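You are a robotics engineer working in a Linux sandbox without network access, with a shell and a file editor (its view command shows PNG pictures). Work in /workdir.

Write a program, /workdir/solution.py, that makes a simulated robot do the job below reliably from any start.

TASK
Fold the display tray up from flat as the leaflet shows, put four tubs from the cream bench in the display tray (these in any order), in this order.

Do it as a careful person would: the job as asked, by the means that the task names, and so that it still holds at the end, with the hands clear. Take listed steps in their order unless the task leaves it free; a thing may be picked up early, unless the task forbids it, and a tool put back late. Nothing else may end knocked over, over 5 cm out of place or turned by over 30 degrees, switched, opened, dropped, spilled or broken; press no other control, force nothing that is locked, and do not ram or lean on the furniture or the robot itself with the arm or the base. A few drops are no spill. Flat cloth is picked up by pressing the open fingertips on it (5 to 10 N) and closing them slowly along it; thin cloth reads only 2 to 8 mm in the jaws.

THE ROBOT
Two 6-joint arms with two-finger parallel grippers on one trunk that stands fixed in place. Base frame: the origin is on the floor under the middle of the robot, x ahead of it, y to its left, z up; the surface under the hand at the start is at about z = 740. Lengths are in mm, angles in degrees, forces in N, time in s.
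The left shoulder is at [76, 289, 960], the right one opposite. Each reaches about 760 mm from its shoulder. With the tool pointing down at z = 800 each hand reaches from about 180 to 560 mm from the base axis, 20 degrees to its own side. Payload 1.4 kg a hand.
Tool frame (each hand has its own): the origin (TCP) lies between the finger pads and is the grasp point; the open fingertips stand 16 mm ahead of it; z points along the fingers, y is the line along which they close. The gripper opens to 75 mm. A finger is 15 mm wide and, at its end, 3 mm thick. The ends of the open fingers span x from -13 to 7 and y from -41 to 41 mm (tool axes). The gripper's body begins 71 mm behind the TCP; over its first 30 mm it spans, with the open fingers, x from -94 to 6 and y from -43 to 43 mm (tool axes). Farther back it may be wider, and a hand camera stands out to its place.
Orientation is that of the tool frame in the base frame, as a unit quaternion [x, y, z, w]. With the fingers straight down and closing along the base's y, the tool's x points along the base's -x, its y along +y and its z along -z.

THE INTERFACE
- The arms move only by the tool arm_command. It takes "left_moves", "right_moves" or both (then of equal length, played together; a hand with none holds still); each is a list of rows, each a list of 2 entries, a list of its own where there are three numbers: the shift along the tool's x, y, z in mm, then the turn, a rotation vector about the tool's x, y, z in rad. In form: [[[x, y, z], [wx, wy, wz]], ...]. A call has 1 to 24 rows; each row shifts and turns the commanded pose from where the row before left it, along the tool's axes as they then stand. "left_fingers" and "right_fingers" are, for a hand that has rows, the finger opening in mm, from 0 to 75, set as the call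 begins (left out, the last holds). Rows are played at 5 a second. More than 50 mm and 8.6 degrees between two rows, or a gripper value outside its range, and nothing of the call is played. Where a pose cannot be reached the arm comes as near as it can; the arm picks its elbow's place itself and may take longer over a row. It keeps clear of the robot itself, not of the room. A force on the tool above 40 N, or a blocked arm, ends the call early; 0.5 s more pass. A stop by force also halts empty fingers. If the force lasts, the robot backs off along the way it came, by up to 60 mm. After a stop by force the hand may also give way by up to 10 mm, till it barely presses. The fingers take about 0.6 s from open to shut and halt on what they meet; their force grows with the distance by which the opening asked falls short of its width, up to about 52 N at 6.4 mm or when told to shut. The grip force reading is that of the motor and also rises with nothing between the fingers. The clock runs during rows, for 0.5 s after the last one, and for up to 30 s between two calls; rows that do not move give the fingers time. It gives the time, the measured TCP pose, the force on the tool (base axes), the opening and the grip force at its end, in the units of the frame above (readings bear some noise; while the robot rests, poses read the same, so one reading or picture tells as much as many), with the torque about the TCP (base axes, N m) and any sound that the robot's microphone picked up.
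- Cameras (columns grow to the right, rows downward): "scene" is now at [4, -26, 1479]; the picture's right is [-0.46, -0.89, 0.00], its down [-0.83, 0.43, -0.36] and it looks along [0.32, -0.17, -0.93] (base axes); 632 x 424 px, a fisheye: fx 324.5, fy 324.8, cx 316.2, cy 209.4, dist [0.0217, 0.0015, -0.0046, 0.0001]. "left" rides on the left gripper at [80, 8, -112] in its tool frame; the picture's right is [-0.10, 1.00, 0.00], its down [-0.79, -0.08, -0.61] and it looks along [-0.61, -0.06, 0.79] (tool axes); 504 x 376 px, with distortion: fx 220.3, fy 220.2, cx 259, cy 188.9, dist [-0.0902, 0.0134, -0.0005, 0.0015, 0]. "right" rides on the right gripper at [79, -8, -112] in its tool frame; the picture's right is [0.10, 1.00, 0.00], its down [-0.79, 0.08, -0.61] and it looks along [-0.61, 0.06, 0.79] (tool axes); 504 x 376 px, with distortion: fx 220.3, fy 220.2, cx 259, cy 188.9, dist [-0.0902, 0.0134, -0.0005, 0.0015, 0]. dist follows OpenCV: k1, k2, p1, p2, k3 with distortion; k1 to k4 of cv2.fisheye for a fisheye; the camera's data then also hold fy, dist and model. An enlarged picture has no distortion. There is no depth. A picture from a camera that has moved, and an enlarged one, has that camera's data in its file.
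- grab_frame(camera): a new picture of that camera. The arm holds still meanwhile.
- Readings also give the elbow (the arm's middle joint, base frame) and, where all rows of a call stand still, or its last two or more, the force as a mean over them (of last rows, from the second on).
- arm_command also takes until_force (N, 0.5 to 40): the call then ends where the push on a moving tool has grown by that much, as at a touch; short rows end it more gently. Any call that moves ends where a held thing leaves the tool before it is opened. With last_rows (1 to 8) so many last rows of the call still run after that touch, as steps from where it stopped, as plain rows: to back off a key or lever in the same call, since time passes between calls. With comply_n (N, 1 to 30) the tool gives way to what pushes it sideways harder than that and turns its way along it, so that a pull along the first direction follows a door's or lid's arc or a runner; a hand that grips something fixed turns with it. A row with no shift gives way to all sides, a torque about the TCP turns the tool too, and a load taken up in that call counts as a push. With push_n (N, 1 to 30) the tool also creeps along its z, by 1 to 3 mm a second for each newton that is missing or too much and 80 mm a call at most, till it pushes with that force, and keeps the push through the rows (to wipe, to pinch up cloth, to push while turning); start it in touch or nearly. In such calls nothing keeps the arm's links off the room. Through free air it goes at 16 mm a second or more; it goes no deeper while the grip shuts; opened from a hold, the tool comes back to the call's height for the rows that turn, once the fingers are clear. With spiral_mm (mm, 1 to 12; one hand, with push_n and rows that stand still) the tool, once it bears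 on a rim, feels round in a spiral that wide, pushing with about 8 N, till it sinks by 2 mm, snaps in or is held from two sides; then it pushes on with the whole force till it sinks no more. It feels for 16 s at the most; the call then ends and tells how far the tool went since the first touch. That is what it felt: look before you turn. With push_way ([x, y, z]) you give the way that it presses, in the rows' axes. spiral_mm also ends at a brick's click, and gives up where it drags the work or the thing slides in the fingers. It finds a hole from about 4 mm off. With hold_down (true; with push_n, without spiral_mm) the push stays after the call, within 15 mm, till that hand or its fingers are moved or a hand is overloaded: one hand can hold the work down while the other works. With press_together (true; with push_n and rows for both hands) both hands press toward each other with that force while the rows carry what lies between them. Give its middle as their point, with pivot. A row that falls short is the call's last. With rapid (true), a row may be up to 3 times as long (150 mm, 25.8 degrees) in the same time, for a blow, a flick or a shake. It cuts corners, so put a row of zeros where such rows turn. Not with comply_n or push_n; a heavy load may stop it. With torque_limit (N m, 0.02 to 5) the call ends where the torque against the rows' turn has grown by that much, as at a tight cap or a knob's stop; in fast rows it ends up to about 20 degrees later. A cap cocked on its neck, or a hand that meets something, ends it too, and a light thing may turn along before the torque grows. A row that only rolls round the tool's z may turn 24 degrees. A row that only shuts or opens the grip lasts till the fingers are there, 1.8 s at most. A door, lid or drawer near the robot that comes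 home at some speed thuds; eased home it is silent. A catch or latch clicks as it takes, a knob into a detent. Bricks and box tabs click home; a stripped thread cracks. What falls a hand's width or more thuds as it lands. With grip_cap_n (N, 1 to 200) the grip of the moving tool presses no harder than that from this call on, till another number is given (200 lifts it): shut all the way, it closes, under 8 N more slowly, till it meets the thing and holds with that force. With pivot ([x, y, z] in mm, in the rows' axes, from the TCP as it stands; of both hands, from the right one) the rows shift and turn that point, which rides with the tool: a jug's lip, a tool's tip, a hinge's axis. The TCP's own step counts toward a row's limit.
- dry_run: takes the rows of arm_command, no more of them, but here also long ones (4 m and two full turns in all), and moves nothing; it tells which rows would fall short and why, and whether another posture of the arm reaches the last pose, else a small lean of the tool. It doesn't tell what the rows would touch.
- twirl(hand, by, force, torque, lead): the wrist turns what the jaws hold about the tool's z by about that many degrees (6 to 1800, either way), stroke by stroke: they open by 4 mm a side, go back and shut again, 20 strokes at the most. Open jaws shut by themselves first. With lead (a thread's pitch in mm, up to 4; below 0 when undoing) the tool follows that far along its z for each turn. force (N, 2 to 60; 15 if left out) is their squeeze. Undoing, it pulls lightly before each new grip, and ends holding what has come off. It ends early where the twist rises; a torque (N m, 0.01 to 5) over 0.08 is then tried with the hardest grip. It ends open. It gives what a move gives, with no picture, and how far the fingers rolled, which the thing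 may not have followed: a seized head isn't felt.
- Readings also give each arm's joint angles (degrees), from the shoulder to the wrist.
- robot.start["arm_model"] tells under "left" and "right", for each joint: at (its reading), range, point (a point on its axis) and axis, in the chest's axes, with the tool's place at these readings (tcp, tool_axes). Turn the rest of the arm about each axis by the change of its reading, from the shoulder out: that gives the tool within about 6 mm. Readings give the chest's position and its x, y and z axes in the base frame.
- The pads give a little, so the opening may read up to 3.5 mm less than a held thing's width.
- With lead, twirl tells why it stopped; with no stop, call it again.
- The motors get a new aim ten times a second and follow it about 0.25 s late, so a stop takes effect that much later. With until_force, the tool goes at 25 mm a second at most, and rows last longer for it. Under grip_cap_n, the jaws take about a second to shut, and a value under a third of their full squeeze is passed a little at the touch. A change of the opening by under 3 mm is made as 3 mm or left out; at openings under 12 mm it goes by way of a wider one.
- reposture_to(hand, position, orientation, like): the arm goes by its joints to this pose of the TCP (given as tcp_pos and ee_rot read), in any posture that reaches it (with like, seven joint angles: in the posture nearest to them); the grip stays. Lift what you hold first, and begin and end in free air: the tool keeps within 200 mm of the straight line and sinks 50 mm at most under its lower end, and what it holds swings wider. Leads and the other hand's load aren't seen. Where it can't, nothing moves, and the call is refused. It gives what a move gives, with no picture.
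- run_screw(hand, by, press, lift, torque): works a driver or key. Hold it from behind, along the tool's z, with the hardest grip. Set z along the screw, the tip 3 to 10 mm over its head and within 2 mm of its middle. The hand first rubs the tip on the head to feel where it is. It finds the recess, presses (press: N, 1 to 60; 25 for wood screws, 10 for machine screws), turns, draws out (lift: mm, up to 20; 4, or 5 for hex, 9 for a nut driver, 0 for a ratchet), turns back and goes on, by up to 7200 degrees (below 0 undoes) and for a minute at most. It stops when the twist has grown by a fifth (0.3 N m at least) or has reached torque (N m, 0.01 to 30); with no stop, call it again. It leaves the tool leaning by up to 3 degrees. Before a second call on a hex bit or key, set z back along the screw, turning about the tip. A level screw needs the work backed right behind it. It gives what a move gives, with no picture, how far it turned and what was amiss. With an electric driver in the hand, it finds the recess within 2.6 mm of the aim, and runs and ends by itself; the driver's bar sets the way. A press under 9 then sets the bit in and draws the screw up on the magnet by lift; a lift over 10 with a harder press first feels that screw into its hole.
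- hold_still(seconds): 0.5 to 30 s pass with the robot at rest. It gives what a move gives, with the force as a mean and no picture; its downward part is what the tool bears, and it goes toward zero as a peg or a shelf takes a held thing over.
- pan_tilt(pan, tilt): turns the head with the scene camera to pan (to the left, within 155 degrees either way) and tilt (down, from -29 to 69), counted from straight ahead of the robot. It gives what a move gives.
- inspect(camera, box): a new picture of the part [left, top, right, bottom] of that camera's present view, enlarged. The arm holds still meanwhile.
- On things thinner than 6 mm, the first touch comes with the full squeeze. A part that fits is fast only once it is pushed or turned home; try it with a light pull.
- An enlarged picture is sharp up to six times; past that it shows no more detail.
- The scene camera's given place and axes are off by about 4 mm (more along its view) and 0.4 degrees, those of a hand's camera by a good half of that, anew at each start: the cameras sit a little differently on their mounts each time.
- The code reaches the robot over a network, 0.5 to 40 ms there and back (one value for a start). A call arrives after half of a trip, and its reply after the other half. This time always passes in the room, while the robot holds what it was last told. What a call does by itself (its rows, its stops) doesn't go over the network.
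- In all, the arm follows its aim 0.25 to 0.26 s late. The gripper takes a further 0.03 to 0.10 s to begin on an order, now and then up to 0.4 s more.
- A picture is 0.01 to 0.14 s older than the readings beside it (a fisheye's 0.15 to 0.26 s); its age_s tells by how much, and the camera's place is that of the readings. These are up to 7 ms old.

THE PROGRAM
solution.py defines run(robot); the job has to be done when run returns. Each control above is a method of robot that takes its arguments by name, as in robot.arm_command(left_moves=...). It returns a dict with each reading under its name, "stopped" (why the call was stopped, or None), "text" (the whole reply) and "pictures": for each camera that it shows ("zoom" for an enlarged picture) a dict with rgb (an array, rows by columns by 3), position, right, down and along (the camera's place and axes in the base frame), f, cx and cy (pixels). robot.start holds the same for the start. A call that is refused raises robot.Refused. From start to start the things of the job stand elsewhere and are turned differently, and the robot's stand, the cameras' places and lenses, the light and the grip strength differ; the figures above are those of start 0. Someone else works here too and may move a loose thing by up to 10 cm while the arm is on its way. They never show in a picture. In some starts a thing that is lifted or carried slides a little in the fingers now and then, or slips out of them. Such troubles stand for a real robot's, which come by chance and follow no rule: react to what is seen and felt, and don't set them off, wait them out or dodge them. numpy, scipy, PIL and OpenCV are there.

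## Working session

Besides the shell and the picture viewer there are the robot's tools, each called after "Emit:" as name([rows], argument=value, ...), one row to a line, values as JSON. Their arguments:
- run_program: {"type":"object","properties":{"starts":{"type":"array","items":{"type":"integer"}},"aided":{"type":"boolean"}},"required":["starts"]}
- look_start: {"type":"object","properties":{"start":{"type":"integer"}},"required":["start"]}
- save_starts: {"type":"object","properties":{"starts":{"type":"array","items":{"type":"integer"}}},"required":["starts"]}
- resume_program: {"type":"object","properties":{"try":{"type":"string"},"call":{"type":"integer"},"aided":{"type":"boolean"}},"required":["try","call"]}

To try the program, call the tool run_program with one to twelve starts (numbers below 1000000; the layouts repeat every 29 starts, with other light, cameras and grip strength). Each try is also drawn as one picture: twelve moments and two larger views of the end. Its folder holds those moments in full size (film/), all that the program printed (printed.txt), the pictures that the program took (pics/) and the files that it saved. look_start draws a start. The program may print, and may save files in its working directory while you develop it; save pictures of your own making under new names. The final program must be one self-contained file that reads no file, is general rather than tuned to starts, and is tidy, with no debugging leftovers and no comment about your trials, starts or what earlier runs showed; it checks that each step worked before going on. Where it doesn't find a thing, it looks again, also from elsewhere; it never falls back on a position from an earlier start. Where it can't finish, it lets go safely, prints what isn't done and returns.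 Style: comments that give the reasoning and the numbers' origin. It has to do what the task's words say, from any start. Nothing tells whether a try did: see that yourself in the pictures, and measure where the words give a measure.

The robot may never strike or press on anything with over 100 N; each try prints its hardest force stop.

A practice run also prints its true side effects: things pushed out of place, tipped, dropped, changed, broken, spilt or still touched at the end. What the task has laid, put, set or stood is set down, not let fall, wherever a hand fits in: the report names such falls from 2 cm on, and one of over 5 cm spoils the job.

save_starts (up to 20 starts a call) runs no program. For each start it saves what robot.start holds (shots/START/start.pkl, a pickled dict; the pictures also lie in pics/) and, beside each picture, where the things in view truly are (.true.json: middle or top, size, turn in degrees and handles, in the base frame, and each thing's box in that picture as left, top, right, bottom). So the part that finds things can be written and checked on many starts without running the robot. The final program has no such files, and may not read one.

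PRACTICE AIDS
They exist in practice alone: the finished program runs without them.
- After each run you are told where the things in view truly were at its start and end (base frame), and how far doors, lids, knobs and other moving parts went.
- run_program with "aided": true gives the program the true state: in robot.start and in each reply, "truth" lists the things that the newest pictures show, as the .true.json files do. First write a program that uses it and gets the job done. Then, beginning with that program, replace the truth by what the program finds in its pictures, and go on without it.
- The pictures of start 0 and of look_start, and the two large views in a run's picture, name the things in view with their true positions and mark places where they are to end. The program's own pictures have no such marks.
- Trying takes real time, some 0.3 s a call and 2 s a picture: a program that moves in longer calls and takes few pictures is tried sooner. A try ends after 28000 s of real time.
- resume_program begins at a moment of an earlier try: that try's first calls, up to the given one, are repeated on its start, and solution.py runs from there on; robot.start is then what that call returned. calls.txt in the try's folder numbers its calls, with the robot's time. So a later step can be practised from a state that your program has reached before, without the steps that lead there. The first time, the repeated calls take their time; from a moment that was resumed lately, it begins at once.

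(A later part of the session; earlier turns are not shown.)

```bash
cd /workdir; sed -n 1,420p fin/a_base.py
```

```text
"""Fold the display tray up from its flat blank, then stand the four tubs in it.

A crease in this card springs back by 70 degrees or so, so every panel that has to stay up
on its own is first folded far past upright. One hand always pins the base while the other
folds, and both work best on the sides of the tray that face left and right. Hence the plan:

  1. find the blank, and calibrate the arms and cameras against its outline;
  2. stand the tubs aside, out of the way of the blank and the hands;
  3. slide the blank round until its long walls face left and right;
  4. fold up each long wall and fold in its two ears;
  5. swivel the tray by a quarter turn;
  6. raise each end wall, roll it over the ears and press its tabs into their slots;
  7. stand the tubs in the tray, two by two.

After every step the robot looks at the bench and picks the next step from what it sees, so a
step that missed, or a thing that was moved, is simply dealt with again.
Lengths are in mm, forces in N, and angles in degrees unless they are joint or hinge states.
"""
from collections import Counter, namedtuple

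import cv2
import numpy as np
from scipy.ndimage import map_coordinates
from scipy.spatial.transform import Rotation

BENCH = 740.0
HANDS = ("right", "left")
SIDE = {"left": 1, "right": -1}
OTHER = {"left": "right", "right": "left"}
UP = np.array([0.0, 0.0, 1.0])
DOWN = np.diag([-1.0, 1.0, -1.0])  # fingers down, closing along y, camera toward the robot
TIP = 16.0                         # the fingertips stand this far ahead of the TCP


class Interrupted(Exception):
    """A step cannot go on as planned; the robot backs off and looks again."""


class Unfinished(Exception):
    """The job cannot be finished."""


# ---------------------------------------------------------------- geometry

def rot(vector):
    return cv2.Rodrigues(np.array(vector, float))[0]


def rotvec(R):
    return Rotation.from_matrix(R).as_rotvec()


def rot_x(degrees):
    return rot([np.radians(degrees), 0, 0])


def rot_y(degrees):
    return rot([0, np.radians(degrees), 0])


def rot_z(degrees):
    return rot([0, 0, np.radians(degrees)])


def norm(v):
    return np.linalg.norm(v, axis=-1)


def unit(v):
    return np.asarray(v, float) / max(norm(v), 1e-9)


def heading(v):
    return np.degrees(np.arctan2(v[1], v[0]))


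def wrap(angle, period):
    return (angle + period / 2) % period - period / 2


def degrees_between(A, B):
    return np.degrees(norm(rotvec(A.T @ B)))


def on_bench(xy, height=0.0):
    """The point or points at this height over the bench."""
    xy = np.asarray(xy, float)
    return np.concatenate([xy, np.full(xy.shape[:-1] + (1,), BENCH + height)], -1)


def grid(centre, half, step):
    a = np.arange(-half, half + 1e-6, step)
    return np.stack(np.meshgrid(a, a), -1).reshape(-1, 2) + centre


def distance_to_segment(points, a, b):
    share = np.clip((points - a) @ (b - a) / max(norm(b - a) ** 2, 1e-9), 0, 1)
    return norm(points - a - np.multiply.outer(share, b - a))


def carried_to(offset):
    """Maps a small motion (shift, turn) of one point of a body to that of a point nearby."""
    T = np.eye(6)
    T[:3, 3:] = -np.cross(offset, np.eye(3)).T
    return T


class Arm:
    """Kinematics of one arm: a turret, three parallel pitch joints and a two-axis wrist."""

    JOINTS = [0, 1, 3, 4, 5, 6]  # the third joint of the model is fixed
    BODY = 205.0                 # a wrist nearer than this to its turret meets the trunk

    def __init__(self, model, chest):
        self.q0 = np.radians(np.array(model["at"])[self.JOINTS])
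        self.limits = np.radians(np.array(model["range"])[self.JOINTS])
        self.points = np.array(model["point"], float)[self.JOINTS] + chest
        self.axes = np.array([unit(a) for a in np.array(model["axis"])[self.JOINTS]])
        self.p0 = np.array(model["tcp"], float) + chest
        U, _, V = np.linalg.svd(np.array(model["tool_axes"], float).T)
        self.R0 = U @ V
        self.turret = self.points[0, :2]
        # The last two axes meet in the wrist point, which moves in the plane of the pitch joints.
        along = np.linalg.lstsq(np.c_[self.axes[4], -self.axes[5]],
                                self.points[5] - self.points[4], rcond=None)[0][0]
        wrist = self.points[4] + along * self.axes[4]
        self.wrist = self.R0.T @ (wrist - self.p0)
        radial = np.cross(self.axes[1], UP)
        self.azimuth = np.arctan2(radial[1], radial[0])
        plane = [complex((p[:2] - self.turret) @ radial[:2], p[2])
                 for p in (*self.points[1:4], wrist)]
        self.shoulder, self.links = plane[0], np.diff(plane)
        self.pointing = complex(self.R0[:, 2] @ radial, self.R0[2, 2])

    def chain(self, q):
        """The tool's pose, and a point on and the direction of each joint's axis."""
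        R, t, points, axes = np.eye(3), np.zeros(3), [], []
        for axis, point, turn in zip(self.axes, self.points, q - self.q0):
            points.append(R @ point + t)
            axes.append(R @ axis)
            R = R @ rot(axis * turn)
            t = points[-1] - R @ point
        return R @ self.p0 + t, R @ self.R0, np.array(points), np.array(axes)

    def pose(self, q):
        return self.chain(q)[:2]

    def jacobian(self, q):
        p, _, points, axes = self.chain(q)
        return np.vstack([np.cross(axes, p - points).T, axes.T])

    def gravity(self, q):
        """Torque (N m) on each joint from rough link masses; only its pattern matters."""
        p, R, points, axes = self.chain(q)
        masses = [(1, 1.4, points[1:3].mean(0)), (2, 1.0, points[2:4].mean(0)),
                  (3, 0.45, points[3:5].mean(0)), (4, 0.4, p + R @ [-44, 0, -160]),
                  (5, 0.7, p + R @ [-35, 0, -95])]
        torque = np.zeros(6)
        for link, mass, centre in masses:
            moments = np.cross(centre - points, -9.81e-3 * mass * UP)
            torque[:link + 1] += (moments * axes).sum(1)[:link + 1]
        return torque

    def solve(self, p, R):
        """Elbow-up joint angles for a pose, or None beyond the reach."""
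        wrist = p + R @ self.wrist
        out = wrist[:2] - self.turret
        azimuth = np.arctan2(out[1], out[0])
        turn = complex(R[:2, 2] @ unit(out), R[2, 2]) / self.pointing
        turn /= max(abs(turn), 1e-9)
        span = complex(norm(out), wrist[2]) - self.links[2] * turn - self.shoulder
        a, b, c = abs(self.links[0]), abs(self.links[1]), abs(span)
        if not abs(a - b) + 20 < c < a + b:
            return None
        upper = a * np.exp(1j * (np.angle(span) + np.arccos((a * a + c * c - b * b) / (2 * a * c))))
        pitch = -np.angle([upper / self.links[0], (span - upper) / self.links[1], turn])
        rest = (rot(UP * (azimuth - self.azimuth)) @ rot(self.axes[1] * pitch[2])).T @ R

        def about(axis, v, w):
            return np.arctan2(axis @ np.cross(v, w), v @ w - (axis @ v) * (axis @ w))

        fifth = about(self.axes[4], self.R0[:, 2], rest[:, 2])
        sixth = about(self.axes[5], self.R0[:, 0], rot(-self.axes[4] * fifth) @ rest[:, 0])
        q = self.q0 + [(azimuth - self.azimuth) * np.sign(self.axes[0, 2]),
                       *np.diff(pitch, prepend=0), fifth, sixth]
        middle = self.limits.mean(1)
        return middle + wrap(q - middle, 2 * np.pi)

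    def slack(self, p, R):
        """Degrees left to the nearest joint limit; 3 mm to the trunk count as one degree."""
        q = self.solve(p, R)
        if q is None:
            return -99.0
        joints = np.degrees(np.minimum(q - self.limits[:, 0], self.limits[:, 1] - q)).min()
        return min(joints, (norm((p + R @ self.wrist)[:2] - self.turret) - self.BODY) / 3)


# ---------------------------------------------------------------- pictures

# Axes (right, down, along) and place of each hand's camera in its tool frame.
MOUNT = {h: np.c_[unit([-0.1 * g, 0.995, 0]), unit([-0.786, -0.08 * g, -0.613]),
                  unit([-0.61, -0.063 * g, 0.79])] for h, g in SIDE.items()}
MOUNT_PLACE = {h: np.array([79.5, 8.0 * g, -112.0]) for h, g in SIDE.items()}


def project(pic, points):
    """Base-frame points to pixels, for pinhole, radially distorted and fisheye cameras."""
    d = np.asarray(points, float) - pic["position"]
    z = np.maximum(d @ pic["along"], 1e-3)
    x, y = d @ pic["right"] / z, d @ pic["down"] / z
    r2 = x * x + y * y
    if pic.get("model") == "fisheye":
        r = np.sqrt(r2) + 1e-12
        t = np.arctan(r)
        scale = t * np.polyval([*pic["dist"][::-1], 1], t * t) / r
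        x, y = x * scale, y * scale
    elif pic.get("model") == "radial":
        k1, k2, p1, p2, k3 = pic["dist"]
        scale = 1 + r2 * (k1 + r2 * (k2 + r2 * k3))
        x, y = (x * scale + 2 * p1 * x * y + p2 * (r2 + 2 * x * x),
                y * scale + p1 * (r2 + 2 * y * y) + 2 * p2 * x * y)
    return np.stack([x * pic["f"] + pic["cx"], y * pic.get("fy", pic["f"]) + pic["cy"]], -1)


def in_view(pic, points):
    """Within 60 degrees of the camera's axis, where its lens model holds."""
    d = points - pic["position"]
    return d @ pic["along"] > 0.5 * norm(d)


def sample(image, pixels, outside=0.0, order=1):
    return map_coordinates(image, [pixels[..., 1], pixels[..., 0]], order=order, cval=outside)


def displaced(pic, error):
    """The picture with its camera shifted and turned by this error."""
    R = rot(error[3:])
    return {**pic, "position": pic["position"] + error[:3],
            **{axis: R @ pic[axis] for axis in ("right", "down", "along")}}


def tealness(rgb):
    """Above 0.1 on the card's faces; near or below 0 on its cut edges, the bench and the arms."""
    f = cv2.GaussianBlur(rgb.astype("f4"), (0, 0), 0.7)
    return ((f[..., 1] + f[..., 2]) / 2 - f[..., 0]) / (f.sum(-1) + 30)


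def orangeness(rgb):
    """1 on a tub's orange, 0 on the cream bench and the tan edges of the card."""
    f = cv2.GaussianBlur(rgb.astype("f4"), (0, 0), 0.6)
    return np.clip(((f[..., 0] - f[..., 1]) / (f.sum(-1) + 30) - 0.09) / 0.1, 0, 1)


class TopView:
    """The scene picture laid on the bench's plane, x down the rows and y along them."""

    CELL = 4.0
    CORNER = np.array([40.0, -640.0])
    SHAPE = (225, 320)  # 900 by 1280 mm: all that the hands can reach

    def __init__(self, pic):
        self.eye = pic["position"]
        self.places = np.moveaxis(np.indices(self.SHAPE), 0, -1) * self.CELL + self.CORNER
        pixels = project(pic, on_bench(self.places)).astype("f4")
        self.rgb = cv2.remap(pic["rgb"], pixels[..., 0], pixels[..., 1], cv2.INTER_LINEAR)
        self.teal = tealness(self.rgb) > 0.09

    def cells(self, xy):
        return (np.asarray(xy) - self.CORNER)[..., ::-1] / self.CELL

    def cover(self, bodies):
        """The cells that these convex bodies hide from the camera."""
        mask = np.zeros(self.SHAPE, "u1")
        for points in bodies:
            d = points - self.eye
            shadow = self.eye[:2] + d[:, :2] * (BENCH - self.eye[2]) / d[:, 2:]
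            fill_hull(mask, self.cells(shadow))
        return mask


def fill_hull(mask, pixels):
    cv2.fillConvexPoly(mask, cv2.convexHull(np.round(pixels * 8).astype("i4")), 1, shift=3)


def disc(radius):
    return cv2.getStructuringElement(cv2.MORPH_ELLIPSE, (2 * radius + 1,) * 2)


class BenchMap:
    """How far each place is from the bench's edge, and from the leaflet that stands on it."""

    def __init__(self, view, blank):
        self.view = view
        rgb = cv2.GaussianBlur(view.rgb.astype("f4"), (0, 0), 1)
        things = cv2.dilate(blank | (orangeness(view.rgb) > 0.3), disc(4)) > 0
        # Most of a ring round the blank is bench. Shade and the lens darken it by up to a
        # quarter but keep its hue; the floor is darker still and the walls differ in hue.
        ring = (cv2.dilate(blank, disc(20)) > 0) & ~things
        ratio = rgb / np.median(rgb[ring], axis=0)
        level = ratio.mean(-1)
        alike = (level > 0.74) & (np.ptp(ratio, axis=-1) < 0.13 * level)
        alike = cv2.morphologyEx(alike.astype("u1"), cv2.MORPH_OPEN, disc(3))
        labels = cv2.connectedComponents(alike | things)[1]
        own = labels == np.bincount(labels[blank > 0]).argmax()
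        # The bench is convex, which cuts off a part of the blank that overhangs its edge.
        hull = np.zeros_like(alike)
        fill_hull(hull, np.argwhere(own & (alike > 0))[:, ::-1])
        bench = hull & cv2.morphologyEx(own.astype("u1"), cv2.MORPH_CLOSE, disc(6))
        # The leaflet shows by its teal drawings, which have a margin of 30 mm round them.
        drawings = cv2.morphologyEx((view.teal & ~things).astype("u1"), cv2.MORPH_OPEN, disc(3))
        drawings[view.places[..., 0] < view.places[blank > 0, 0].mean()] = 0
        leaflet = np.zeros_like(alike)
        if drawings.any():
            fill_hull(leaflet, np.argwhere(drawings)[:, ::-1])
        self.leaflet = np.minimum(self.depth(1 - leaflet), 1000) - 30
        bench |= hull & (self.leaflet < 30)
        self.edge = self.depth(bench) - self.depth(1 - bench)

    def depth(self, mask):
        return cv2.distanceTransform(mask, cv2.DIST_L2, 5) * self.view.CELL

    def to_edge(self, xy):
        return sample(self.edge, self.view.cells(xy), -100)

    def to_leaflet(self, xy):
        return sample(self.leaflet, self.view.cells(xy), -100)


# ---------------------------------------------------------------- the tubs

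TUB_RADIUS, TUB_HEIGHT = 24.5, 80.0


def tub_rings(pic, orange, places):
    """A function that gives the orange share of a ring round an upright tub at each place.

    The ring's angles count from the tub's far side, as seen from the camera."""
    away = places - pic["position"][:2]
    azimuth = np.arctan2(away[:, 1], away[:, 0])[:, None]

    def ring(radius, height, angles):
        a = azimuth + np.radians(angles)
        points = on_bench(places[:, None] + radius * np.stack([np.cos(a), np.sin(a)], -1), height)
        # What lies outside the picture speaks neither for nor against a tub.
        return np.where(in_view(pic, points), sample(orange, project(pic, points), 0.3), 0.3).mean(1)

    return ring


def tub_fit(pic, orange, places, margin):
    """Near 1 where orange ends at the lid's far rim and at the near side of the foot."""
    ring = tub_rings(pic, orange, places)
    far, near = np.arange(-90, 91, 15), np.arange(120, 241, 15)
    lid = ring(TUB_RADIUS - margin, TUB_HEIGHT, far) - ring(TUB_RADIUS + margin, TUB_HEIGHT, far)
    foot = ring(TUB_RADIUS - margin, 14, near) - ring(TUB_RADIUS + margin, 0, near)
    inside = np.minimum(ring(TUB_RADIUS / 2, TUB_HEIGHT, np.arange(0, 360, 45)),
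                        ring(TUB_RADIUS - margin, TUB_HEIGHT, near))
    return 0.55 * lid + 0.25 * foot + 0.2 * inside


def find_tubs(pic, centre, half):
    """Places of the upright tubs within a square."""
    orange = orangeness(pic["rgb"])
    places = grid(centre, half, 4)
    places = places[sample(orange, project(pic, on_bench(places, TUB_HEIGHT))) > 0.2]
    fit = tub_fit(pic, orange, places, 4.5) if len(places) else np.zeros(1)
    tubs = []
    while fit.max() > 0.55:
        rough = places[fit.argmax()]
        near = grid(rough, 5, 0.5)
        fine = tub_fit(pic, orange, near, 2.5)
        tubs.append(np.average(near, axis=0, weights=np.maximum(fine - fine.max() + 0.03, 0)))
        fit[norm(places - rough) < 42] = 0
    return tubs


# ---------------------------------------------------------------- the blank

# The tray's frame has X along the long walls, Y across them, and its origin under the base's
# middle. Sizes are those of the blank's outline and creases as the cameras show them.
CARD = 3.0
WALL_CREASE, EAR_CREASE, END_CREASE = 81.5, 85.0, 88.3
WALL = 48.0    # height of every wall
FLAP = 100.7   # outer wall, top strip and inner wall together
Panel = namedtuple("Panel", "parent pivot axis outline")


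def lay_out_panels():
    def box(x0, x1, y0, y1):
        return [(x0, -y0), (x1, -y1), (x1, y1), (x0, y0)]

    panels = {"base": Panel(None, None, None, box(-END_CREASE, END_CREASE, *[WALL_CREASE] * 2))}
    wall = [(-85.3, WALL_CREASE), (85.3, WALL_CREASE), (85.3, 129.5), (-85.3, 129.5)]
    ear = [(85, 84), (158, 84), (162.2, 88), (162.2, 112), (137, 124.2), (85, 127.6)]
    for sy in (-1, 1):
        panels["wall", sy] = Panel("base", (0, WALL_CREASE * sy, CARD / 2), (sy, 0, 0),
                                   np.multiply(wall, (1, sy)))
        for sx in (-1, 1):
            panels["ear", sy, sx] = Panel(("wall", sy), (EAR_CREASE * sx, 0, CARD / 2), (0, -sx, 0),
                                          np.multiply(ear, (sx, sy)))
    for sx in (-1, 1):
        parent = "base"
        for name, *size in (("outer", END_CREASE, 136.3, 82.8, 82.8),
                            ("top", 136.3, 143.1, 78.6, 78.6), ("inner", 143.1, 189, 78.6, 76.1)):
            panels[name, sx] = Panel(parent, (size[0] * sx, 0, CARD / 2), (0, -sx, 0),
                                     np.multiply(box(*size), (sx, 1)))
            parent = (name, sx)
    return panels


def outline_samples(outline):
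    """Points every 5 mm round a panel, and the outline's direction there; the tabs are left out."""
    corners = np.c_[outline, np.zeros(len(outline))]
    points, tangents = [], []
    for a, b in zip(corners, np.roll(corners, -1, 0)):
        count = int(norm(b - a) / 5)
        for i in range(count):
            p = a + (b - a) * (i + 0.5) / count
            if not (abs(p[0]) > 188 and 24 < abs(p[1]) < 62):
                points.append(p)
```

```bash
cd /workdir; sed -n 420,710p fin/a_base.py
```

```text
                points.append(p)
                tangents.append(unit(b - a))
    return np.array(points), np.array(tangents)


PANELS = lay_out_panels()
HINGES = list(PANELS)[1:]
SAMPLES = {name: outline_samples(panel.outline) for name, panel in PANELS.items()}


def panel_frames(state):
    """Pose of each panel for a tray state: x, y, yaw and the hinge angles, in radians."""
    frames = {"base": (rot(UP * state[2]), on_bench(state[:2]))}
    for name, angle in zip(HINGES, state[3:]):
        panel = PANELS[name]
        R, t = frames[panel.parent]
        M = rot(np.multiply(panel.axis, angle))
        frames[name] = (R @ M, R @ (panel.pivot - M @ panel.pivot) + t)
    return frames


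def panel_edges(state):
    """For each panel, its outline on the lower face and on the upper face, and the direction."""
    edges = []
    for name, (R, t) in panel_frames(state).items():
        points, tangents = SAMPLES[name]
        lower = points @ R.T + t
        edges.append(np.array([lower, lower + CARD * R[:, 2], tangents @ R.T]))
    return edges


def panel_bodies(state):
    return [np.vstack(edge[:2]) for edge in panel_edges(state)]


def normals(pic, points, tangents):
    """Unit normals of the outline in the picture, and the pixels per mm along it."""
    d = project(pic, points + tangents) - project(pic, points)
    scale = norm(d) + 1e-9
    return np.c_[d[:, 1], -d[:, 0]] / scale[:, None], scale


def silhouette(pic, state):
    """The outline samples on the tray's silhouette: face, index, pixel and outward normal."""
    mask = np.zeros(pic["rgb"].shape[:2], "u1")
    for body in panel_bodies(state):
        body = body[in_view(pic, body)]
        if len(body) > 2:
            fill_hull(mask, project(pic, body))
    lower, upper, tangents = np.concatenate(panel_edges(state), axis=1)
    a, b = project(pic, lower), project(pic, upper)
    across, scale = normals(pic, lower, tangents)
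    usable = in_view(pic, lower) & (scale > 0.25 * pic["f"] / norm(lower - pic["position"]))
    parts = []
    for normal in (across, -across):
        face = (((b - a) * normal).sum(1) > 0).astype(int)
        pixels = np.where(face[:, None], b, a)
        free = [sample(mask, pixels + k * normal, 1, order=0) == 0 for k in (2, 5)]
        keep = np.flatnonzero(usable & free[0] & free[1])
        parts.append((face[keep], keep, pixels[keep], normal[keep]))
    return [np.concatenate(pair) for pair in zip(*parts)]


def find_edges(red, teal, pixels, normal, reach):
    """Along each normal, the steepest rise in red that has teal before it and none after."""
    steps = np.arange(-reach - 4, reach + 4.01, 0.5)
    line = pixels[:, None] + steps[:, None] * normal[:, None]
    r, t = sample(red, line, np.nan), sample(teal, line, np.nan)
    steps = steps[8:-8]
    rise = np.nan_to_num(r[:, 10:-6] - r[:, 6:-10])
    valid = (t[:, :-16] > 0.07) & (t[:, 16:] < 0.04) & (r[:, 16:] > r[:, :-16] + 25)
    score = np.where(valid, rise, 0) * (1 - 0.5 * np.abs(steps) / reach)
    i, j = np.arange(len(pixels)), score.argmax(1).clip(1, len(steps) - 2)
    a, b, c = rise[i, j - 1], rise[i, j], rise[i, j + 1]
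    peak = steps[j] + 0.5 * np.clip(0.5 * (a - c) / np.minimum(a - 2 * b + c, -1e-6), -1, 1)
    return pixels + normal * peak[:, None], score[i, j] > 10


def cut_edge_fit(pic, teal, state, name):
    """How well the tan top edge of a wall or an ear shows where this state puts it (0 to 1)."""
    points, tangents = SAMPLES[name]
    top = np.abs(points[:, 1]) > 113
    top &= np.abs(points[:, 0]) > 100 if name[0] == "ear" else np.abs(points[:, 0]) < 80
    R, t = panel_frames(state)[name]
    points = (points[top] + UP * CARD / 2) @ R.T + t
    step = normals(pic, points, tangents[top] @ R.T)[0]
    step *= (pic["f"] / norm(points - pic["position"]))[:, None]
    pixels = project(pic, points)
    on, beside = ([sample(teal, pixels + mm * step, 0.05) for mm in offsets]
                  for offsets in ((-1, 0, 1), (-4.5, 4.5)))
    return np.mean((np.min(on, 0) < 0.06) & (np.max(beside, 0) > 0.09))


def find_fingertips(pic, expected):
    """Pixels of the two dark fingertips, which point up the picture, or None."""
    grey = cv2.GaussianBlur(pic["rgb"][..., 1].astype("f4"), (0, 0), 0.8)
    mm = pic["f"] / 150  # the tips are 150 mm from the camera
    tips = []
    for u, v in expected:
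        x0, y0 = max(int(u - 9 * mm), 0), max(int(v - 9 * mm), 0)
        patch = grey[y0:int(v + 14 * mm), x0:int(u + 9 * mm)]
        ground = np.percentile(patch[:int(3 * mm)], 20)
        finger = np.percentile(patch[-int(4 * mm):], 15)
        if ground < finger + 35:
            return None
        _, labels, stats, _ = cv2.connectedComponentsWithStats(
            (patch < (ground + finger) / 2).astype("u1"))
        rows, columns = np.nonzero(labels == 1 + stats[1:, cv2.CC_STAT_AREA].argmax())
        if rows.min() < 2:
            return None
        tips.append([x0 + columns[rows < rows.min() + 1.5 * mm].mean(), y0 + rows.min() - 0.5])
    return np.array(tips)


class Belief:
    """One Kalman filter over the errors of the arms and cameras and the state of the tray.

    The hands truly lie several degrees off their readings, which is over 10 mm at the
    fingertips, and a 3 mm edge has to be met. So each arm has, in this order: six joint
    offsets, six joint sags per N m, its base's error and its camera's error."""

    ARM = {"left": np.arange(0, 24), "right": np.arange(24, 48)}
    SCENE, TRAY = np.arange(48, 54), np.arange(54, 69)
    PLAY = np.arange(69, 75)  # what the model leaves out: new for each picture
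    SIZE = 75

    def __init__(self, arms):
        self.arms = arms
        rad = np.radians
        arm = np.r_[rad([1, 2, 2, 2.5, 1, 2.5]), rad([0.01, 0.15, 0.15, 0.5, 0.5, 0.3]),
                    2, 2, 2, rad([0.4] * 3), 1.5, 1.5, 3, rad([0.25] * 3)]
        spread = np.r_[arm, arm, 3, 3, 5, rad([0.4] * 3), 50, 50, 0.3, [1e-4] * 12, [1] * 6]
        self.x, self.P = np.zeros(self.SIZE), np.diag(spread ** 2)

    @property
    def tray(self):
        return self.x[self.TRAY]

    @property
    def centre(self):
        return self.tray[:2]

    @property
    def yaw(self):
        return np.degrees(self.tray[2])

    def hinge(self, *name):
        return np.degrees(self.tray[3 + HINGES.index(name)])

    def reset(self, index, value, spread):
        self.P[index, :] = self.P[:, index] = 0
        self.P[index, index] = np.square(spread)
        self.x[index] = value

    def set_pose(self, centre, yaw, spread):
        """Forgets the tray's pose; a spread in mm stands for 0.4 degrees per mm as well."""
        self.reset(self.TRAY[:3], [*centre, np.radians(yaw)], [spread, spread, spread * 0.007])

    def set_hinge(self, name, degrees, spread=3):
        self.reset(self.TRAY[3 + HINGES.index(name)], np.radians(degrees), np.radians(spread))

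    def hand_map(self, hand, p, R):
        """The matrix that turns the state into the hand's error (shift, turn) at this reading."""
        arm, A = self.arms[hand], np.zeros((6, self.SIZE))
        q = arm.solve(p, R)
        if q is not None:
            J = arm.jacobian(q)
            A[:, self.ARM[hand][:18]] = np.c_[J, J * arm.gravity(q), carried_to(p - arm.points[0])]
        return A

    def true_pose(self, hand, p, R):
        error = self.hand_map(hand, p, R) @ self.x
        return p + error[:3], rot(error[3:]) @ R

    def reading_for(self, hand, p, R):
        """What the hand has to read in order to be truly at this pose."""
        reading = (p, R)
        for _ in range(2):
            error = self.hand_map(hand, *reading) @ self.x
            reading = (p - error[:3], rot(-error[3:]) @ R)
        return reading

    def camera_map(self, pic, hand=None, reading=None):
        """The matrix that turns the state into the error of the scene camera or a hand's."""
        if hand is None:
            return np.eye(self.SIZE)[self.SCENE]
        self.reset(self.PLAY, 0, np.r_[[0.6] * 3, np.radians([0.25] * 3)])
        A = self.hand_map(hand, *reading)
        A[:, self.PLAY] = np.eye(6)
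        A = carried_to(pic["position"] - reading[0]) @ A
        A[:, self.ARM[hand][18:]] = np.kron(np.eye(2), reading[1] @ MOUNT[hand])
        return A

    def corrected(self, pic, hand=None, reading=None):
        return displaced(pic, self.camera_map(pic, hand, reading) @ self.x)

    def see_fingertips(self, pic, hand, reading, opening):
        """Ties the hand's camera to its own fingertips (at x = 6 in the tool's frame)."""
        p, R = reading
        tips = np.array([p + R @ [6, g * (opening / 2 + 1.2), TIP] for g in (1, -1)])
        index, axes = self.ARM[hand][18:], np.kron(np.eye(2), R @ MOUNT[hand])

        def pixels(error):
            return project(displaced(pic, axes @ error), tips).ravel()

        expected = pixels(self.x[index])
        seen = find_fingertips(pic, expected.reshape(2, 2))
        if seen is None:
            return False
        J = np.zeros((4, self.SIZE))
        J[:, index] = np.array([pixels(self.x[index] + d) - expected
                                for d in np.eye(6) * 1e-4]).T / 1e-4
        noise = np.eye(4) * (0.12 * pic["f"] / 150) ** 2
        gain = self.P @ J.T @ np.linalg.inv(J @ self.P @ J.T + noise)
        self.x = self.x + gain @ (seen.ravel() - expected)
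        self.P = self.P - gain @ J @ self.P
        return True

    def see_tray(self, pic, hand=None, reading=None):
        """Fits the silhouette, coarse to fine. A fit that is poor or far-fetched is refused."""
        M = np.vstack([self.camera_map(pic, hand, reading), np.eye(self.SIZE)[self.TRAY]])
        prior, C = M @ self.x, M @ self.P @ M.T
        firmness, z = np.linalg.inv(C), prior
        red = cv2.GaussianBlur(pic["rgb"][..., 0].astype("f4"), (0, 0), 0.6)
        teal = tealness(pic["rgb"])
        mm = pic["f"] / (220 if hand else 900)  # pixels per mm at the usual distance
        for reach in (24, 24, 12, 6, 3, 3) if hand else (16, 12, 6, 3, 3):
            face, index, pixels, normal = silhouette(displaced(pic, z[:6]), z[6:])
            if len(index) < 20:
                return False
            edge, found = find_edges(red, teal, pixels, normal, max(reach * mm, 3))

            def misfit(z):
                points = np.concatenate(panel_edges(z[6:]), axis=1)[face, index]
                return ((project(displaced(pic, z[:6]), points) - edge) * normal).sum(1)[found]

            r = misfit(z)
            J = np.zeros((len(r), len(z)))
            for j in np.flatnonzero(np.diag(C) > 4e-8):
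                J[:, j] = (misfit(z + np.eye(len(z))[j] * 1e-4) - r) / 1e-4
            scale, dz = max(reach / 6, 0.6) * mm, np.zeros(len(z))
            for _ in range(5):
                # Cauchy weights shed what the hands hide; three neighbours count as one sample.
                weight = 1 / (3 * (scale ** 2 + (r + J @ dz) ** 2))
                H = (J.T * weight) @ J
                dz = -np.linalg.solve(H + firmness, (J.T * weight) @ r + firmness @ (z - prior))
            z, r = z + dz, r + J @ dz
        self.quality = (np.abs(r) < 1.5 * mm).sum() / len(index), (z - prior) @ firmness @ (z - prior)
        if self.quality[0] < 0.3 or self.quality[1] > 80:
            return False
        gain = self.P @ M.T @ firmness
        self.x = self.x + gain @ (z - prior)
        P = self.P - gain @ (C - np.linalg.inv(H + firmness)) @ gain.T
        self.P = (P + P.T) / 2
        return True

    def search_tray(self, view):
        """Slides the tray's shape over the whole top view at every yaw, and takes the best."""
        evidence = np.where(view.teal, 1, -1).astype("f4")
        pad = 60  # cells: half the blank's diagonal and the walls' parallax
        evidence = cv2.copyMakeBorder(evidence, *[pad] * 4, cv2.BORDER_CONSTANT, value=-1)
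        best = (0, None, None)
        column, row = np.round(view.cells(self.centre)).astype(int)
        for yaw in self.yaw + np.arange(-90, 90, 4):
            mask = view.cover(panel_bodies(np.r_[self.centre, np.radians(yaw), self.tray[3:]]))
            shape = np.pad(mask, pad)[row:row + 2 * pad + 1, column:column + 2 * pad + 1]
            fit = cv2.matchTemplate(evidence, shape.astype("f4"), cv2.TM_CCORR) / shape.sum()
            if fit.max() > best[0]:
                best = (fit.max(), view.places[np.unravel_index(fit.argmax(), fit.shape)], yaw)
        if best[1] is not None:
            self.set_pose(best[1], best[2], 12)
        return best[1] is not None

    def measure_hinge(self, pic, name, angles):
        """Takes for a wall or an ear the angle at which its top edge shows best."""
        pic, teal = self.corrected(pic), tealness(pic["rgb"])
        state, fits = self.tray, []
        for angle in angles:
            state[3 + HINGES.index(name)] = np.radians(angle)
            fits.append(cut_edge_fit(pic, teal, state, name))
        fits = np.array(fits)
        if fits.max() < 0.5:
            return False
        best = (np.abs(angles - angles[fits.argmax()]) < 10) & (fits > fits.max() - 0.15)
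        self.set_hinge(name, angles[best].mean(), 2)
        return True
```

```bash
cd /workdir; cat dev/core.py dev/steps.py
```

```text
HANDS=('left','right');SIDE={'left':1,'right':-1}
def toolR(z,y):
    z=unit(z);y=np.asarray(y,float);y=unit(y-z*(y@z));return np.c_[np.cross(y,z),y,z]
def angle(A,B): return np.degrees(np.linalg.norm(logR(A.T@B)))
STIFF=np.array([250,300,220,22,15,10.])
FRICTION=np.radians([.08,.28,.2,.6,.6,.7])
TIP=np.array([6.,1.2,16.])
def find_tips(pic,guess):
    "the two fingertips (dark on a lighter ground) near their expected pixels"
    g=cv2.GaussianBlur(pic['rgb'][...,1].astype('f4'),(0,0),.8);k=pic['f']/150;out=[]
    for u,v in guess:
        x0,y0=max(int(u-9*k),0),max(int(v-9*k),0);roi=g[y0:int(v+14*k),x0:int(u+9*k)]
        bg=np.percentile(roi[:int(3*k)],20);fg=np.percentile(roi[-int(4*k):],15)
        if bg<fg+35:return None
        n,lab,st,_=cv2.connectedComponentsWithStats((roi<(bg+fg)/2).astype('u1'))
        j=1+st[1:,4].argmax();ys,xs=np.nonzero(lab==j);top=ys.min()
        if top<2:return None
        band=ys<top+1.5*k;out.append([x0+xs[band].mean(),y0+top-.5])
    return np.array(out)
class Bot:
    def __init__(s,robot,model=None):
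        s.r=robot;s.last=robot.start;m=model or robot.start['arm_model'];s.model=m
        s.K={h:Kin(m[h],np.array([0,0,960.])).prep() for h in HANDS};s.E=Est(s.K)
        s.cmd={h:s.meas(h) for h in HANDS};s.ims=[]
    def meas(s,h): return np.array(s.last[h+'_tcp_pos'],float),Rot.from_quat(s.last[h+'_ee_rot']).as_matrix()
    def force(s,h): return np.array(s.last[h+'_ft_force'],float)
    def width(s,h): return s.last[h+'_gripper_width']
    def rows(s,paths,**kw):
        "plays poses, one a row, each led by the joints' friction in the way they are moving"
        rows={}
        if not hasattr(s,'sent'):s.sent=dict(s.cmd);s.lead={h:np.zeros(6) for h in HANDS}
        for h,L in paths.items():
            k=s.K[h];c,Rc=s.sent[h];rows[h]=[];q0=k.solve(*s.cmd[h])
            for p,R in L:
                s.cmd[h]=(np.array(p,float),R);q=k.solve(p,R)
                if q is not None and q0 is not None:
                    s.lead[h]=np.clip(s.lead[h]+2*(q-q0),-FRICTION,FRICTION);p,R=k.fk(q+s.lead[h])
                rows[h].append([(Rc.T@(p-c)).tolist(),logR(Rc.T@R).tolist()]);c,Rc,q0=np.array(p,float),R,q
            s.sent[h]=(c,Rc)
        n=max(map(len,rows.values()))
        for h in rows: rows[h]+=[[[0,0,0],[0,0,0]]]*(n-len(rows[h]))
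        for i in range(0,n,24):
            s.last=s.r.arm_command(**{h+'_moves':rows[h][i:i+24] for h in rows},**kw)
            if s.last['stopped'] or 'out of reach' in s.last['text']:
                log('!!',s.last['stopped'],[l for l in s.last['text'].split('\n') if 'reach' in l])
                for h in rows:s.cmd[h]=s.sent[h]=s.meas(h);s.lead[h]=np.zeros(6)
                raise RuntimeError('stopped')
        return True
    def line(s,h,poses,step=30,rstep=5.5):
        out=[];c,Rc=s.cmd[h]
        for p,R in poses:
            n=max(1,int(np.ceil(max(np.linalg.norm(p-c)/step,angle(Rc,R)/rstep))));w=logR(Rc.T@R)
            out+=[(c+(p-c)*i/n,Rc@rv(w*i/n)) for i in range(1,n+1)];c,Rc=p,R
        return out
    def order(s,h,p,R,F=None,at=(0,0,16)):
        "the command that brings the hand to the true pose p, R while it pushes with F at the tool point at"
        p,R=s.E.aim(h,p,R);k=s.K[h];q=k.solve(p,R)
        if F is None or q is None:return p,R
        J=k.jac(q)[2];F=np.array(F,float)
        return k.fk(q+J.T@np.r_[F,np.cross(R@at,F)]/1000/STIFF)
    def go(s,step=30,rstep=5.5,hold=0,**kw):
        "straight moves through true poses; a hand takes one pose or a list"
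        paths={}
        for h in HANDS:
            L=kw.pop(h,None)
            if L is None:continue
            L=[s.order(h,*t) for t in (L if isinstance(L,list) else [L])]
            for t in L:
                if s.K[h].slack(*t)<0: log('SLACK',h,round(s.K[h].slack(*t),1))
            paths[h]=s.line(h,L,step,rstep);paths[h]+=paths[h][-1:]*hold
        return s.rows(paths,**kw)
    def stay(s,h,n=1,**kw): return s.rows({h:[s.cmd[h]]*n},**kw)
    def swing(s,**kw):
        "joint-space moves to true poses"
        paths={}
        for h in HANDS:
            t=kw.pop(h,None)
            if t is None:continue
            t=s.E.aim(h,np.array(t[0],float),t[1]);k=s.K[h];q0=k.solve(*s.cmd[h]);q1=k.solve(*t)
            assert q1 is not None,(h,'far');assert k.margin(q1).min()>0,(h,np.degrees(q1))
            P=[k.fk(q0+(q1-q0)*u) for u in np.linspace(0,1,11)]
            n=max(1,*[int(np.ceil(10*max(np.linalg.norm(a[0]-b[0])/38,angle(a[1],b[1])/6))) for a,b in zip(P,P[1:])])
            paths[h]=[k.fk(q0+(q1-q0)*i/n) for i in range(1,n)]+[t]
        return s.rows(paths,**kw)
    def frame(s):
        t=s.E.x[Est.TRAY];s.c=np.array([t[0],t[1],740.]);s.Q=Rz(np.degrees(t[2]))
    def T(s,*v): return s.c+s.Q@np.array(v,float)
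    def tip(s,P,R,y=0,x=0):
        R=s.Q@R;return s.T(*P)-R@[x,y,16],R
    def where(s,h,y=0,x=0):
        p,R=s.E.true(h,*s.meas(h));return s.Q.T@(p+R@[x,y,16]-s.c)
    def look(s,h,**kw):
        r=s.r.grab_frame(camera=h);pic=r['pictures'][h];res=s.E.update(pic,h,s.meas(h),**kw);s.frame()
        log('look',h,res,s.c[:2],round(np.degrees(s.E.x[56]),1),np.degrees(s.E.x[57:69]).round().astype(int) if s.E.x[57:69].any() else '');return res
    def hand_cam(s,h):
        p,R=s.meas(h);C=R@MOUNT[h]
        return dict(position=p+R@[79.5,8*SIDE[h],-112],right=C[:,0],down=C[:,1],along=C[:,2],f=220.3,cx=259,cy=188.9)
    def zoom(s,c,P,half):
        pic=s.scene if c=='scene' else s.hand_cam(c)
        W,H=(632,424) if c=='scene' else (504,376)
        u,v=project(pic,P);h=np.clip(half*pic['f']/np.linalg.norm(P-pic['position']),20,H/2-1)
        u=np.clip(u,h,W-h);v=np.clip(v,h,H-h)
        s.seen=s.r.inspect(camera=c,box=[int(u-h),int(v-h),int(u+h),int(v+h)]);return s.seen['pictures']['zoom']
    def see_tips(s,h):
        p,R=s.meas(h);w=s.width(h)/2;pic=s.zoom(h,p+R@[6,0,16],54);E=s.E
        P=np.array([p+R@(TIP*[1,g,1]+[0,g*w,0]) for g in(1,-1)]);idx=np.arange(75)[E.ARM[h]][18:];C=np.kron(np.eye(2),R@MOUNT[h])
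        f=lambda m:project(moved(pic,C@m),P).ravel()
        m=E.x[idx];uv=find_tips(pic,f(m).reshape(2,2))
        if uv is None:log('no tips');return False
        J=np.zeros((4,75));J[:,idx]=np.array([(f(m+d)-f(m))/1e-4 for d in np.eye(6)*1e-4]).T
        G=E.P@J.T@np.linalg.inv(J@E.P@J.T+np.eye(4)*(.12*pic['f']/150)**2);E.x=E.x+G@(uv.ravel()-f(m));E.P=E.P-G@J@E.P
        log('tips',h,uv.ravel()-f(m),uv.ravel()-f(E.x[idx]),E.x[idx[:3]]);s.frame();return True
    def find_flat(s):
        s.scene=s.r.grab_frame(camera='scene')['pictures']['scene']
        top=topview(s.scene,742,100,900,-550,550,2);m=(tealness(top)>.1).astype('u1')
        n,lab,st,_=cv2.connectedComponentsWithStats(cv2.morphologyEx(m,cv2.MORPH_CLOSE,np.ones((3,3))));j=1+st[1:,4].argmax()
        P=np.array([900,550])-2.*np.argwhere(lab==j);c=P.mean(0);v=np.linalg.eigh(np.cov(P.T))[1][:,1];v=v*-np.sign(v[1])
        s.E.reset(slice(54,57),[15,15,.1],[*c,np.arctan2(v[1],v[0])]);s.frame()
        res=s.E.update(s.zoom('scene',s.c,235),rads=(16,12,6,3,3));s.frame();log('flat',len(P)*4,res,s.c,np.degrees(s.E.x[56]))
    def calibrate(s):
        s.last=s.r.pan_tilt(pan=0,tilt=60)
        s.park={h:(np.array([230,430*SIDE[h],980.]),DOWN) for h in HANDS}
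        s.swing(**s.park,left_fingers=75,right_fingers=75);s.find_flat()
        for h in HANDS:
            g=SIDE[h]
            for i,(dx,dy,z,yaw,tx,ty) in enumerate([(-70,60,150,0,0,0),(-30,90,110,-70,-20,0),(-100,60,100,-50,0,-25),(0,30,110,45,-20,-10)]):
                P=s.c+[dx,dy*g,z];R=Rx(tx*g)@Ry(ty)@Rz(yaw*g)@DOWN
                while s.K[h].slack(P,R)<4:P=P+10*unit([*(np.array([250,200*g])-P[:2]),0])
                s.swing(**{h:(P,R)});s.stay(h)
                if i==0:s.see_tips(h)
                s.look(h)
            s.swing(**{h:(P+[-40,200*g,90],DOWN)})
    # development aids
    def show(s,h,tag='',y=0):
        p,R=s.meas(h);c,Rc=s.cmd[h]
        extra=[l for l in s.last['text'].split('\n') if not l.startswith(('t:','left_','right_','chest','head','left joints','right joints'))]
        log(tag,h[0],'tip',s.where(h,y),'err',s.Q.T@(p-c),'F',s.Q.T@s.force(h),'w',s.width(h),s.last['stopped'] or '',extra or '')
    def snap(s,tag,P,cams=('scene',),half=90):
        tr={}
        for c in cams:
            pic=s.zoom(c,P,half if c!='scene' else max(half,130));tr.update({t['name']:t for t in s.seen.get('truth',[])})
            im=cv2.resize(pic['rgb'],(360,360),interpolation=cv2.INTER_AREA)[...,::-1]
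            im=((im/255.)**.8*255).astype('u1').copy();cv2.putText(im,tag,(4,18),0,.6,(0,0,255),2);s.ims.append(im)
        I=s.ims+[s.ims[0]*0]*(-len(s.ims)%4)
        cv2.imwrite('mont.png',np.vstack([np.hstack(I[i:i+4]) for i in range(0,len(I),4)]))
        t=tr.get('display tray')
        log('SNAP',tag,t and (t['centre'],t['yaw'],t['tilt']),' '.join('%s=%.0f'%(''.join(w[0] for w in k[13:].split()),t['now']) for k,t in sorted(tr.items()) if abs(t.get('now',0))>1.6))
        return tr
    def save(s,name):
        pickle.dump({k:v for k,v in s.__dict__.items() if k not in('r','K','E','ims','seen','last')}|{'_x':s.E.x,'_P':s.E.P},open(name+'.state','wb'));log('SAVE',name,'call',s.r.n)
class Count:
    def __init__(s,r,n=0):s.r=r;s.start=r.start;s.n=n;s.Refused=r.Refused
    def __getattr__(s,k):
        f=getattr(s.r,k)
        def g(**kw):s.n+=1;return f(**kw)
        return g
def restore(robot,blob,n):
    import base64,zlib
    d=pickle.loads(zlib.decompress(base64.b64decode(blob)));b=Bot.__new__(Bot);b.r=Count(robot,n);b.ims=[]
    b.K={h:Kin(d['model'][h],np.array([0,0,960.])).prep() for h in HANDS};b.E=Est(b.K);b.E.x=d.pop('_x');b.E.P=d.pop('_P');b.__dict__.update(d)
    b.last=robot.start
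    if 'left_tcp_pos' not in b.last:b.last=b.r.hold_still(seconds=.5)
    return b
LOG=open('log.txt','w')
def log(*a): print(*a,file=LOG,flush=True)
class Side:
    "the tray seen from one of its four sides: U points outward through that side, V along it away from the robot, Z up"
    def __init__(s,b,h):
        s.b=b;s.h=h;s.o=HANDS[h=='left'];s.g=SIDE[h]
        s.k=max(([1,0,0],[-1,0,0],[0,1,0],[0,-1,0]),key=lambda a:(b.Q@a)[1]*s.g)
    @property
    def M(s):
        u=s.b.Q@s.k;return np.c_[u,np.cross(u,[0,0,1])*s.g,[0,0,1]]
    def P(s,*v): return s.b.c+s.M@v
    def R(s,lean,back=0,yaw=0):
        "fingers closing along U, camera toward the robot; the hand leans outward by lean and toward the robot by back"
        A=Rz(yaw)@Ry(lean)@Rx(back);return toolR(s.M@-A[:,2],s.M@A[:,0]*s.g)
    def pose(s,P,R,off=0,F=None,x=0):
        "off: the tool point lies this far outward of the middle between the fingertips"
        at=np.array([x,off*s.g,16.]);return (s.P(*P)-R@at,R)+(() if F is None else (s.M@F,at))
    def where(s,h,off=0,x=0):
        p,R=s.b.E.true(h,*s.b.meas(h));return s.M.T@(p+R@[x,off*s.g,16]-s.b.c)
    def show(s,h,tag,off=0):
        b=s.b;p,R=b.meas(h);z=s.M.T@b.E.true(h,p,R)[1][:,2]
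        log(tag,h[0],'tip',s.where(h,off),'lean',np.degrees(np.arcsin([-z[0],z[1]])),'err',s.M.T@(p-b.cmd[h][0]),'F',s.M.T@b.force(h),'w',b.width(h),b.last[h+'_grip_force'],b.last.get('sound') or '')
def cs(a): return np.array([np.cos(np.radians(a)),0,np.sin(np.radians(a))])
def holder(S,push=0): return S.pose([-10,0,4],S.R(-25),0,[push,0,-22])
def hold(S):
    b=S.b;R=S.R(-25)
    b.swing(**{S.o:S.pose([-10,0,90],R),S.h:S.pose([150,0,110],S.R(5)),S.o+'_fingers':0})
    b.go(**{S.o:S.pose([-10,0,12],R)})
    b.go(**{S.o:[S.pose([-10,0,4],R,0,[0,0,-2]),holder(S)]},step=6);S.show(S.o,'hold')
def unhold(S):
    b=S.b;R=S.R(-25)
    b.go(**{S.o:S.pose([-10,0,8],R)},step=8);b.go(**{S.o:S.pose([-20,0,100],R)})
def lift(S,hinge,length,fn,ft,to):
    b,h=S.b,S.h;w=60;R=S.R(5);W=lambda P,F=None:S.pose(P,R,w/2,F);edge=hinge+length
    b.go(**{h:[W([edge+5,0,70]),W([edge+5,0,12])],h+'_fingers':w})
    b.go(**{h:W([edge+3,0,1],[0,0,-5])},step=5);S.show(h,'down',w/2);z0=S.where(h,w/2)[2]
    b.go(**{h:W([edge-1.5,0,z0],[-max(fn,10),0,-7]),S.o:holder(S,fn/2)},step=5);S.show(h,'push',w/2);U0=S.where(h,w/2)[0]
    b.go(**{h:[W([U0-length,0,z0]+length*cs(a),-fn*cs(a)+min(a/12,1)*ft*cs(a+90)) for a in range(0,to+1,5)]},step=8);S.show(h,'up',w/2)
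    ok=b.last[h+'_grip_force'];b.snap('up',S.P(hinge+20,0,30),(h,),70)
    b.go(**{h:W([U0-length,0,z0]+(length+18)*cs(to-10)),S.o:holder(S)},step=12)
    return z0
def wall(S,peak=161):
    b,h=S.b,S.h;z0=lift(S,81.5,48,13,6,65);R=S.R(30);V=S.P(90,0,25);H=np.array([81.5,0,z0])
    b.go(**{h:S.pose([125,0,75],S.R(15))});b.stay(h,**{h+'_fingers':0})
    b.go(**{h:[S.pose([145,0,55],R),S.pose([138,0,10],R)]})
    def at(a,f):
        edge=48*cs(a)-15*cs(60)+6*cs(-30);face=37*cs(a)+4*cs(a-90);u=np.clip((a-55)/25,0,1)
        return S.pose(H+edge*(1-u)+face*u,R,0,f*cs(a+90))
    b.go(**{h:[at(25,0)]+[at(a,5.5) for a in np.linspace(30,140,12)]+[at(148,12),at(157,22)]},step=8);a=157
    for _ in range(4):
        u,_,z=S.where(h)-H;t=np.degrees(np.arctan2(z,u));S.show(h,'over %.1f'%t)
        if t>peak-1.2:break
        a+=min(.7*(peak-t),4);b.go(**{h:at(a,22+(a-157)*1.1)},step=4)
    b.snap('over',V,('scene',),130)
    b.go(**{h:[at(a,0) for a in np.linspace(150,80,8)]+[S.pose([115,0,80],R)]},step=12);b.snap('rest',V,('scene',),130)
def ear(S,v,peak=150):
    "v: +1 for the far ear, -1 for the near one"
    b,h=S.b,S.h;z=15;V=S.P(70,85*v,25);back=20 if v>0 else 0;lead=15 if v>0 else 28
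    def at(a,z=z,d=0,f=0):
        c,s_=np.cos(np.radians(a)),np.sin(np.radians(a));l=np.interp(a,[0,90,150],[52,54,47])
        return S.pose([np.interp(a,[0,90,150],[90,85,78])-l*s_+d,v*(85+l*c+lead*np.interp(a,[-80,-10],[0,1])),z],S.R(np.interp(a,[0,90,150],[20,12,8]),back),0,f*np.array([-c,-v*s_,0]))
    b.go(**{h:[at(-80,85),at(-80,z)]})
    b.go(**{h:[at(a,f=1.5) for a in np.linspace(-70,peak,23)]},step=12);S.show(h,'ear');b.snap('ear',V,('scene',),130)
    b.go(**{h:[at(peak-20),at(peak-30,50),at(peak-30,95)]},step=15)
def nudge(S):
    b,h=S.b,S.h;R=S.R(25)
    b.go(**{h:[S.pose([125,0,90],R),S.pose([120,0,30],R)]});b.go(**{h:S.pose([86,0,30],R,0,[-4,0,0])},step=8);b.snap('nudge',S.P(60,0,25),('scene',),110)
    b.go(**{h:[S.pose([112,0,32],R),S.pose([135,0,100],R)]},step=15);b.snap('rest',S.P(60,0,25),('scene',),110)
def swivel(b,c1,turn):
    S=Side(b,'right');h=S.h;c0=b.c.copy()
    def path(p,R): return [(c0+(np.r_[c1,BENCH]-c0)*u+Rz(turn*u)@(p-c0),Rz(turn*u)@R) for u in np.linspace(0,1,21)]
    for lean,back,V in((10,20,-40),(8,25,-45),(5,30,-48),(2,35,-50),(0,42,-50)):
        p,R=S.pose(np.array([81.5,V,1.5])+24*cs(78),S.R(lean,back));L=path(p,R)
        if min(b.K[h].slack(*b.E.aim(h,t[0]+[8,0,0],t[1])) for t in L+[(L[-1][0]-55*L[-1][1][:,2],L[-1][1])])>3:break
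    log('swivel',lean,back)
    b.swing(**{h:(p-75*R[:,2],R),h+'_fingers':44});b.go(**{h:(p,R)},step=15);b.stay(h,**{h+'_fingers':0},grip_cap_n=20);S.show(h,'grip')
    p,R=b.E.true(h,*b.meas(h));p=p+[0,0,1.5]
    L=path(p,R)
    b.go(**{h:L});b.snap('turned',b.c,('scene',),200);q,Q=b.E.true(h,*b.meas(h))
    b.stay(h,**{h+'_fingers':44},grip_cap_n=200);b.go(**{h:(L[-1][0]-55*Q[:,2],Q)},step=15)
    b.E.reset(slice(54,57),[5,5,.05],[*(q+Q@R.T@(c0-p))[:2],b.E.x[56]+logR(Q@R.T)[2]]);b.frame();log('guess',b.c,np.degrees(b.E.x[56]))
def end(S):
    b,h=S.b,S.h;z0=lift(S,88.3,100.7,6,2.5,55);V=S.P(85,0,40);H=np.array([88.3,0,z0]);R=S.R(25)
    b.go(**{h:S.pose([195,0,100],S.R(15))});b.stay(h,**{h+'_fingers':0})
    def at(a,f):
        edge=100*cs(a)-12*cs(65)+6*cs(-25);face=84*cs(a)+4*cs(a-90);u=np.clip((a-55)/25,0,1)
        return S.pose(H+edge*(1-u)+face*u,R,0,f*cs(a+90))
    b.go(**{h:[S.pose([212,0,60],R),S.pose([208,0,20],R)]});b.go(**{h:[S.pose([202,0,z0+5],R),at(10,0)]},step=8)
    b.go(**{h:[at(a,2.5) for a in np.linspace(15,90,12)]},step=12);S.show(h,'90');b.snap('90',V,(h,'scene'),100);b.save('up'+h)
    roll(S)
def roll(S):
    b,h=S.b,S.h;w=44;V=S.P(85,0,40);F=np.array([86,0,51]);R=S.R(0)
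    def at(a,f): return S.pose(F+32*cs(a)+4*cs(a-90),S.R(np.interp(a,[90,180],[25,0])),-w/2,f*cs(a+90))
    b.go(**{h:[at(a,7) for a in(125,135,145,160,175)]+[S.pose([57,0,35],R,-w/2,[0,0,-6])],h+'_fingers':w},step=6);S.show(h,'down',-w/2)
    for w,U,z,f in((34,62,25,[3,0,-3]),(26,68,18,[4,0,-3])):
        b.go(**{h:S.pose([U,0,z],R,-w/2,f),h+'_fingers':w,S.o:S.pose([-10,0,4],S.R(-25),0,[0,0,-12])},step=6);S.show(h,'down',-w/2);b.snap('w%d'%w,V,('scene',),100)
    b.save('free'+h);pinch(S)
def pinch(S):
    b,h=S.b,S.h;V=S.P(85,0,40);R=S.R(0)
    b.go(**{h:S.pose([84.5,0,17],R),h+'_fingers':0},grip_cap_n=30,hold=6);S.show(h,'pinch');b.show(h);b.snap('pinch',V,('scene',),100);U,_,z=S.where(h)
    b.stay(h,3,grip_cap_n=11);S.show(h,'ease');b.show(h)
    for f in(10,22):
        b.go(**{h:S.pose([U,0,z-3],R,0,[0,0,-f])},step=5,hold=1);S.show(h,'f%d'%f);b.show(h);b.snap('f%d'%f,V,('scene',),100)
    b.go(**{h:S.pose(S.where(h),R)},step=5)
    b.stay(h,**{h+'_fingers':60},grip_cap_n=200);b.go(**{h:S.pose([84,0,100],R)},step=15);b.snap('rest',V,(h,'scene'),100)
```

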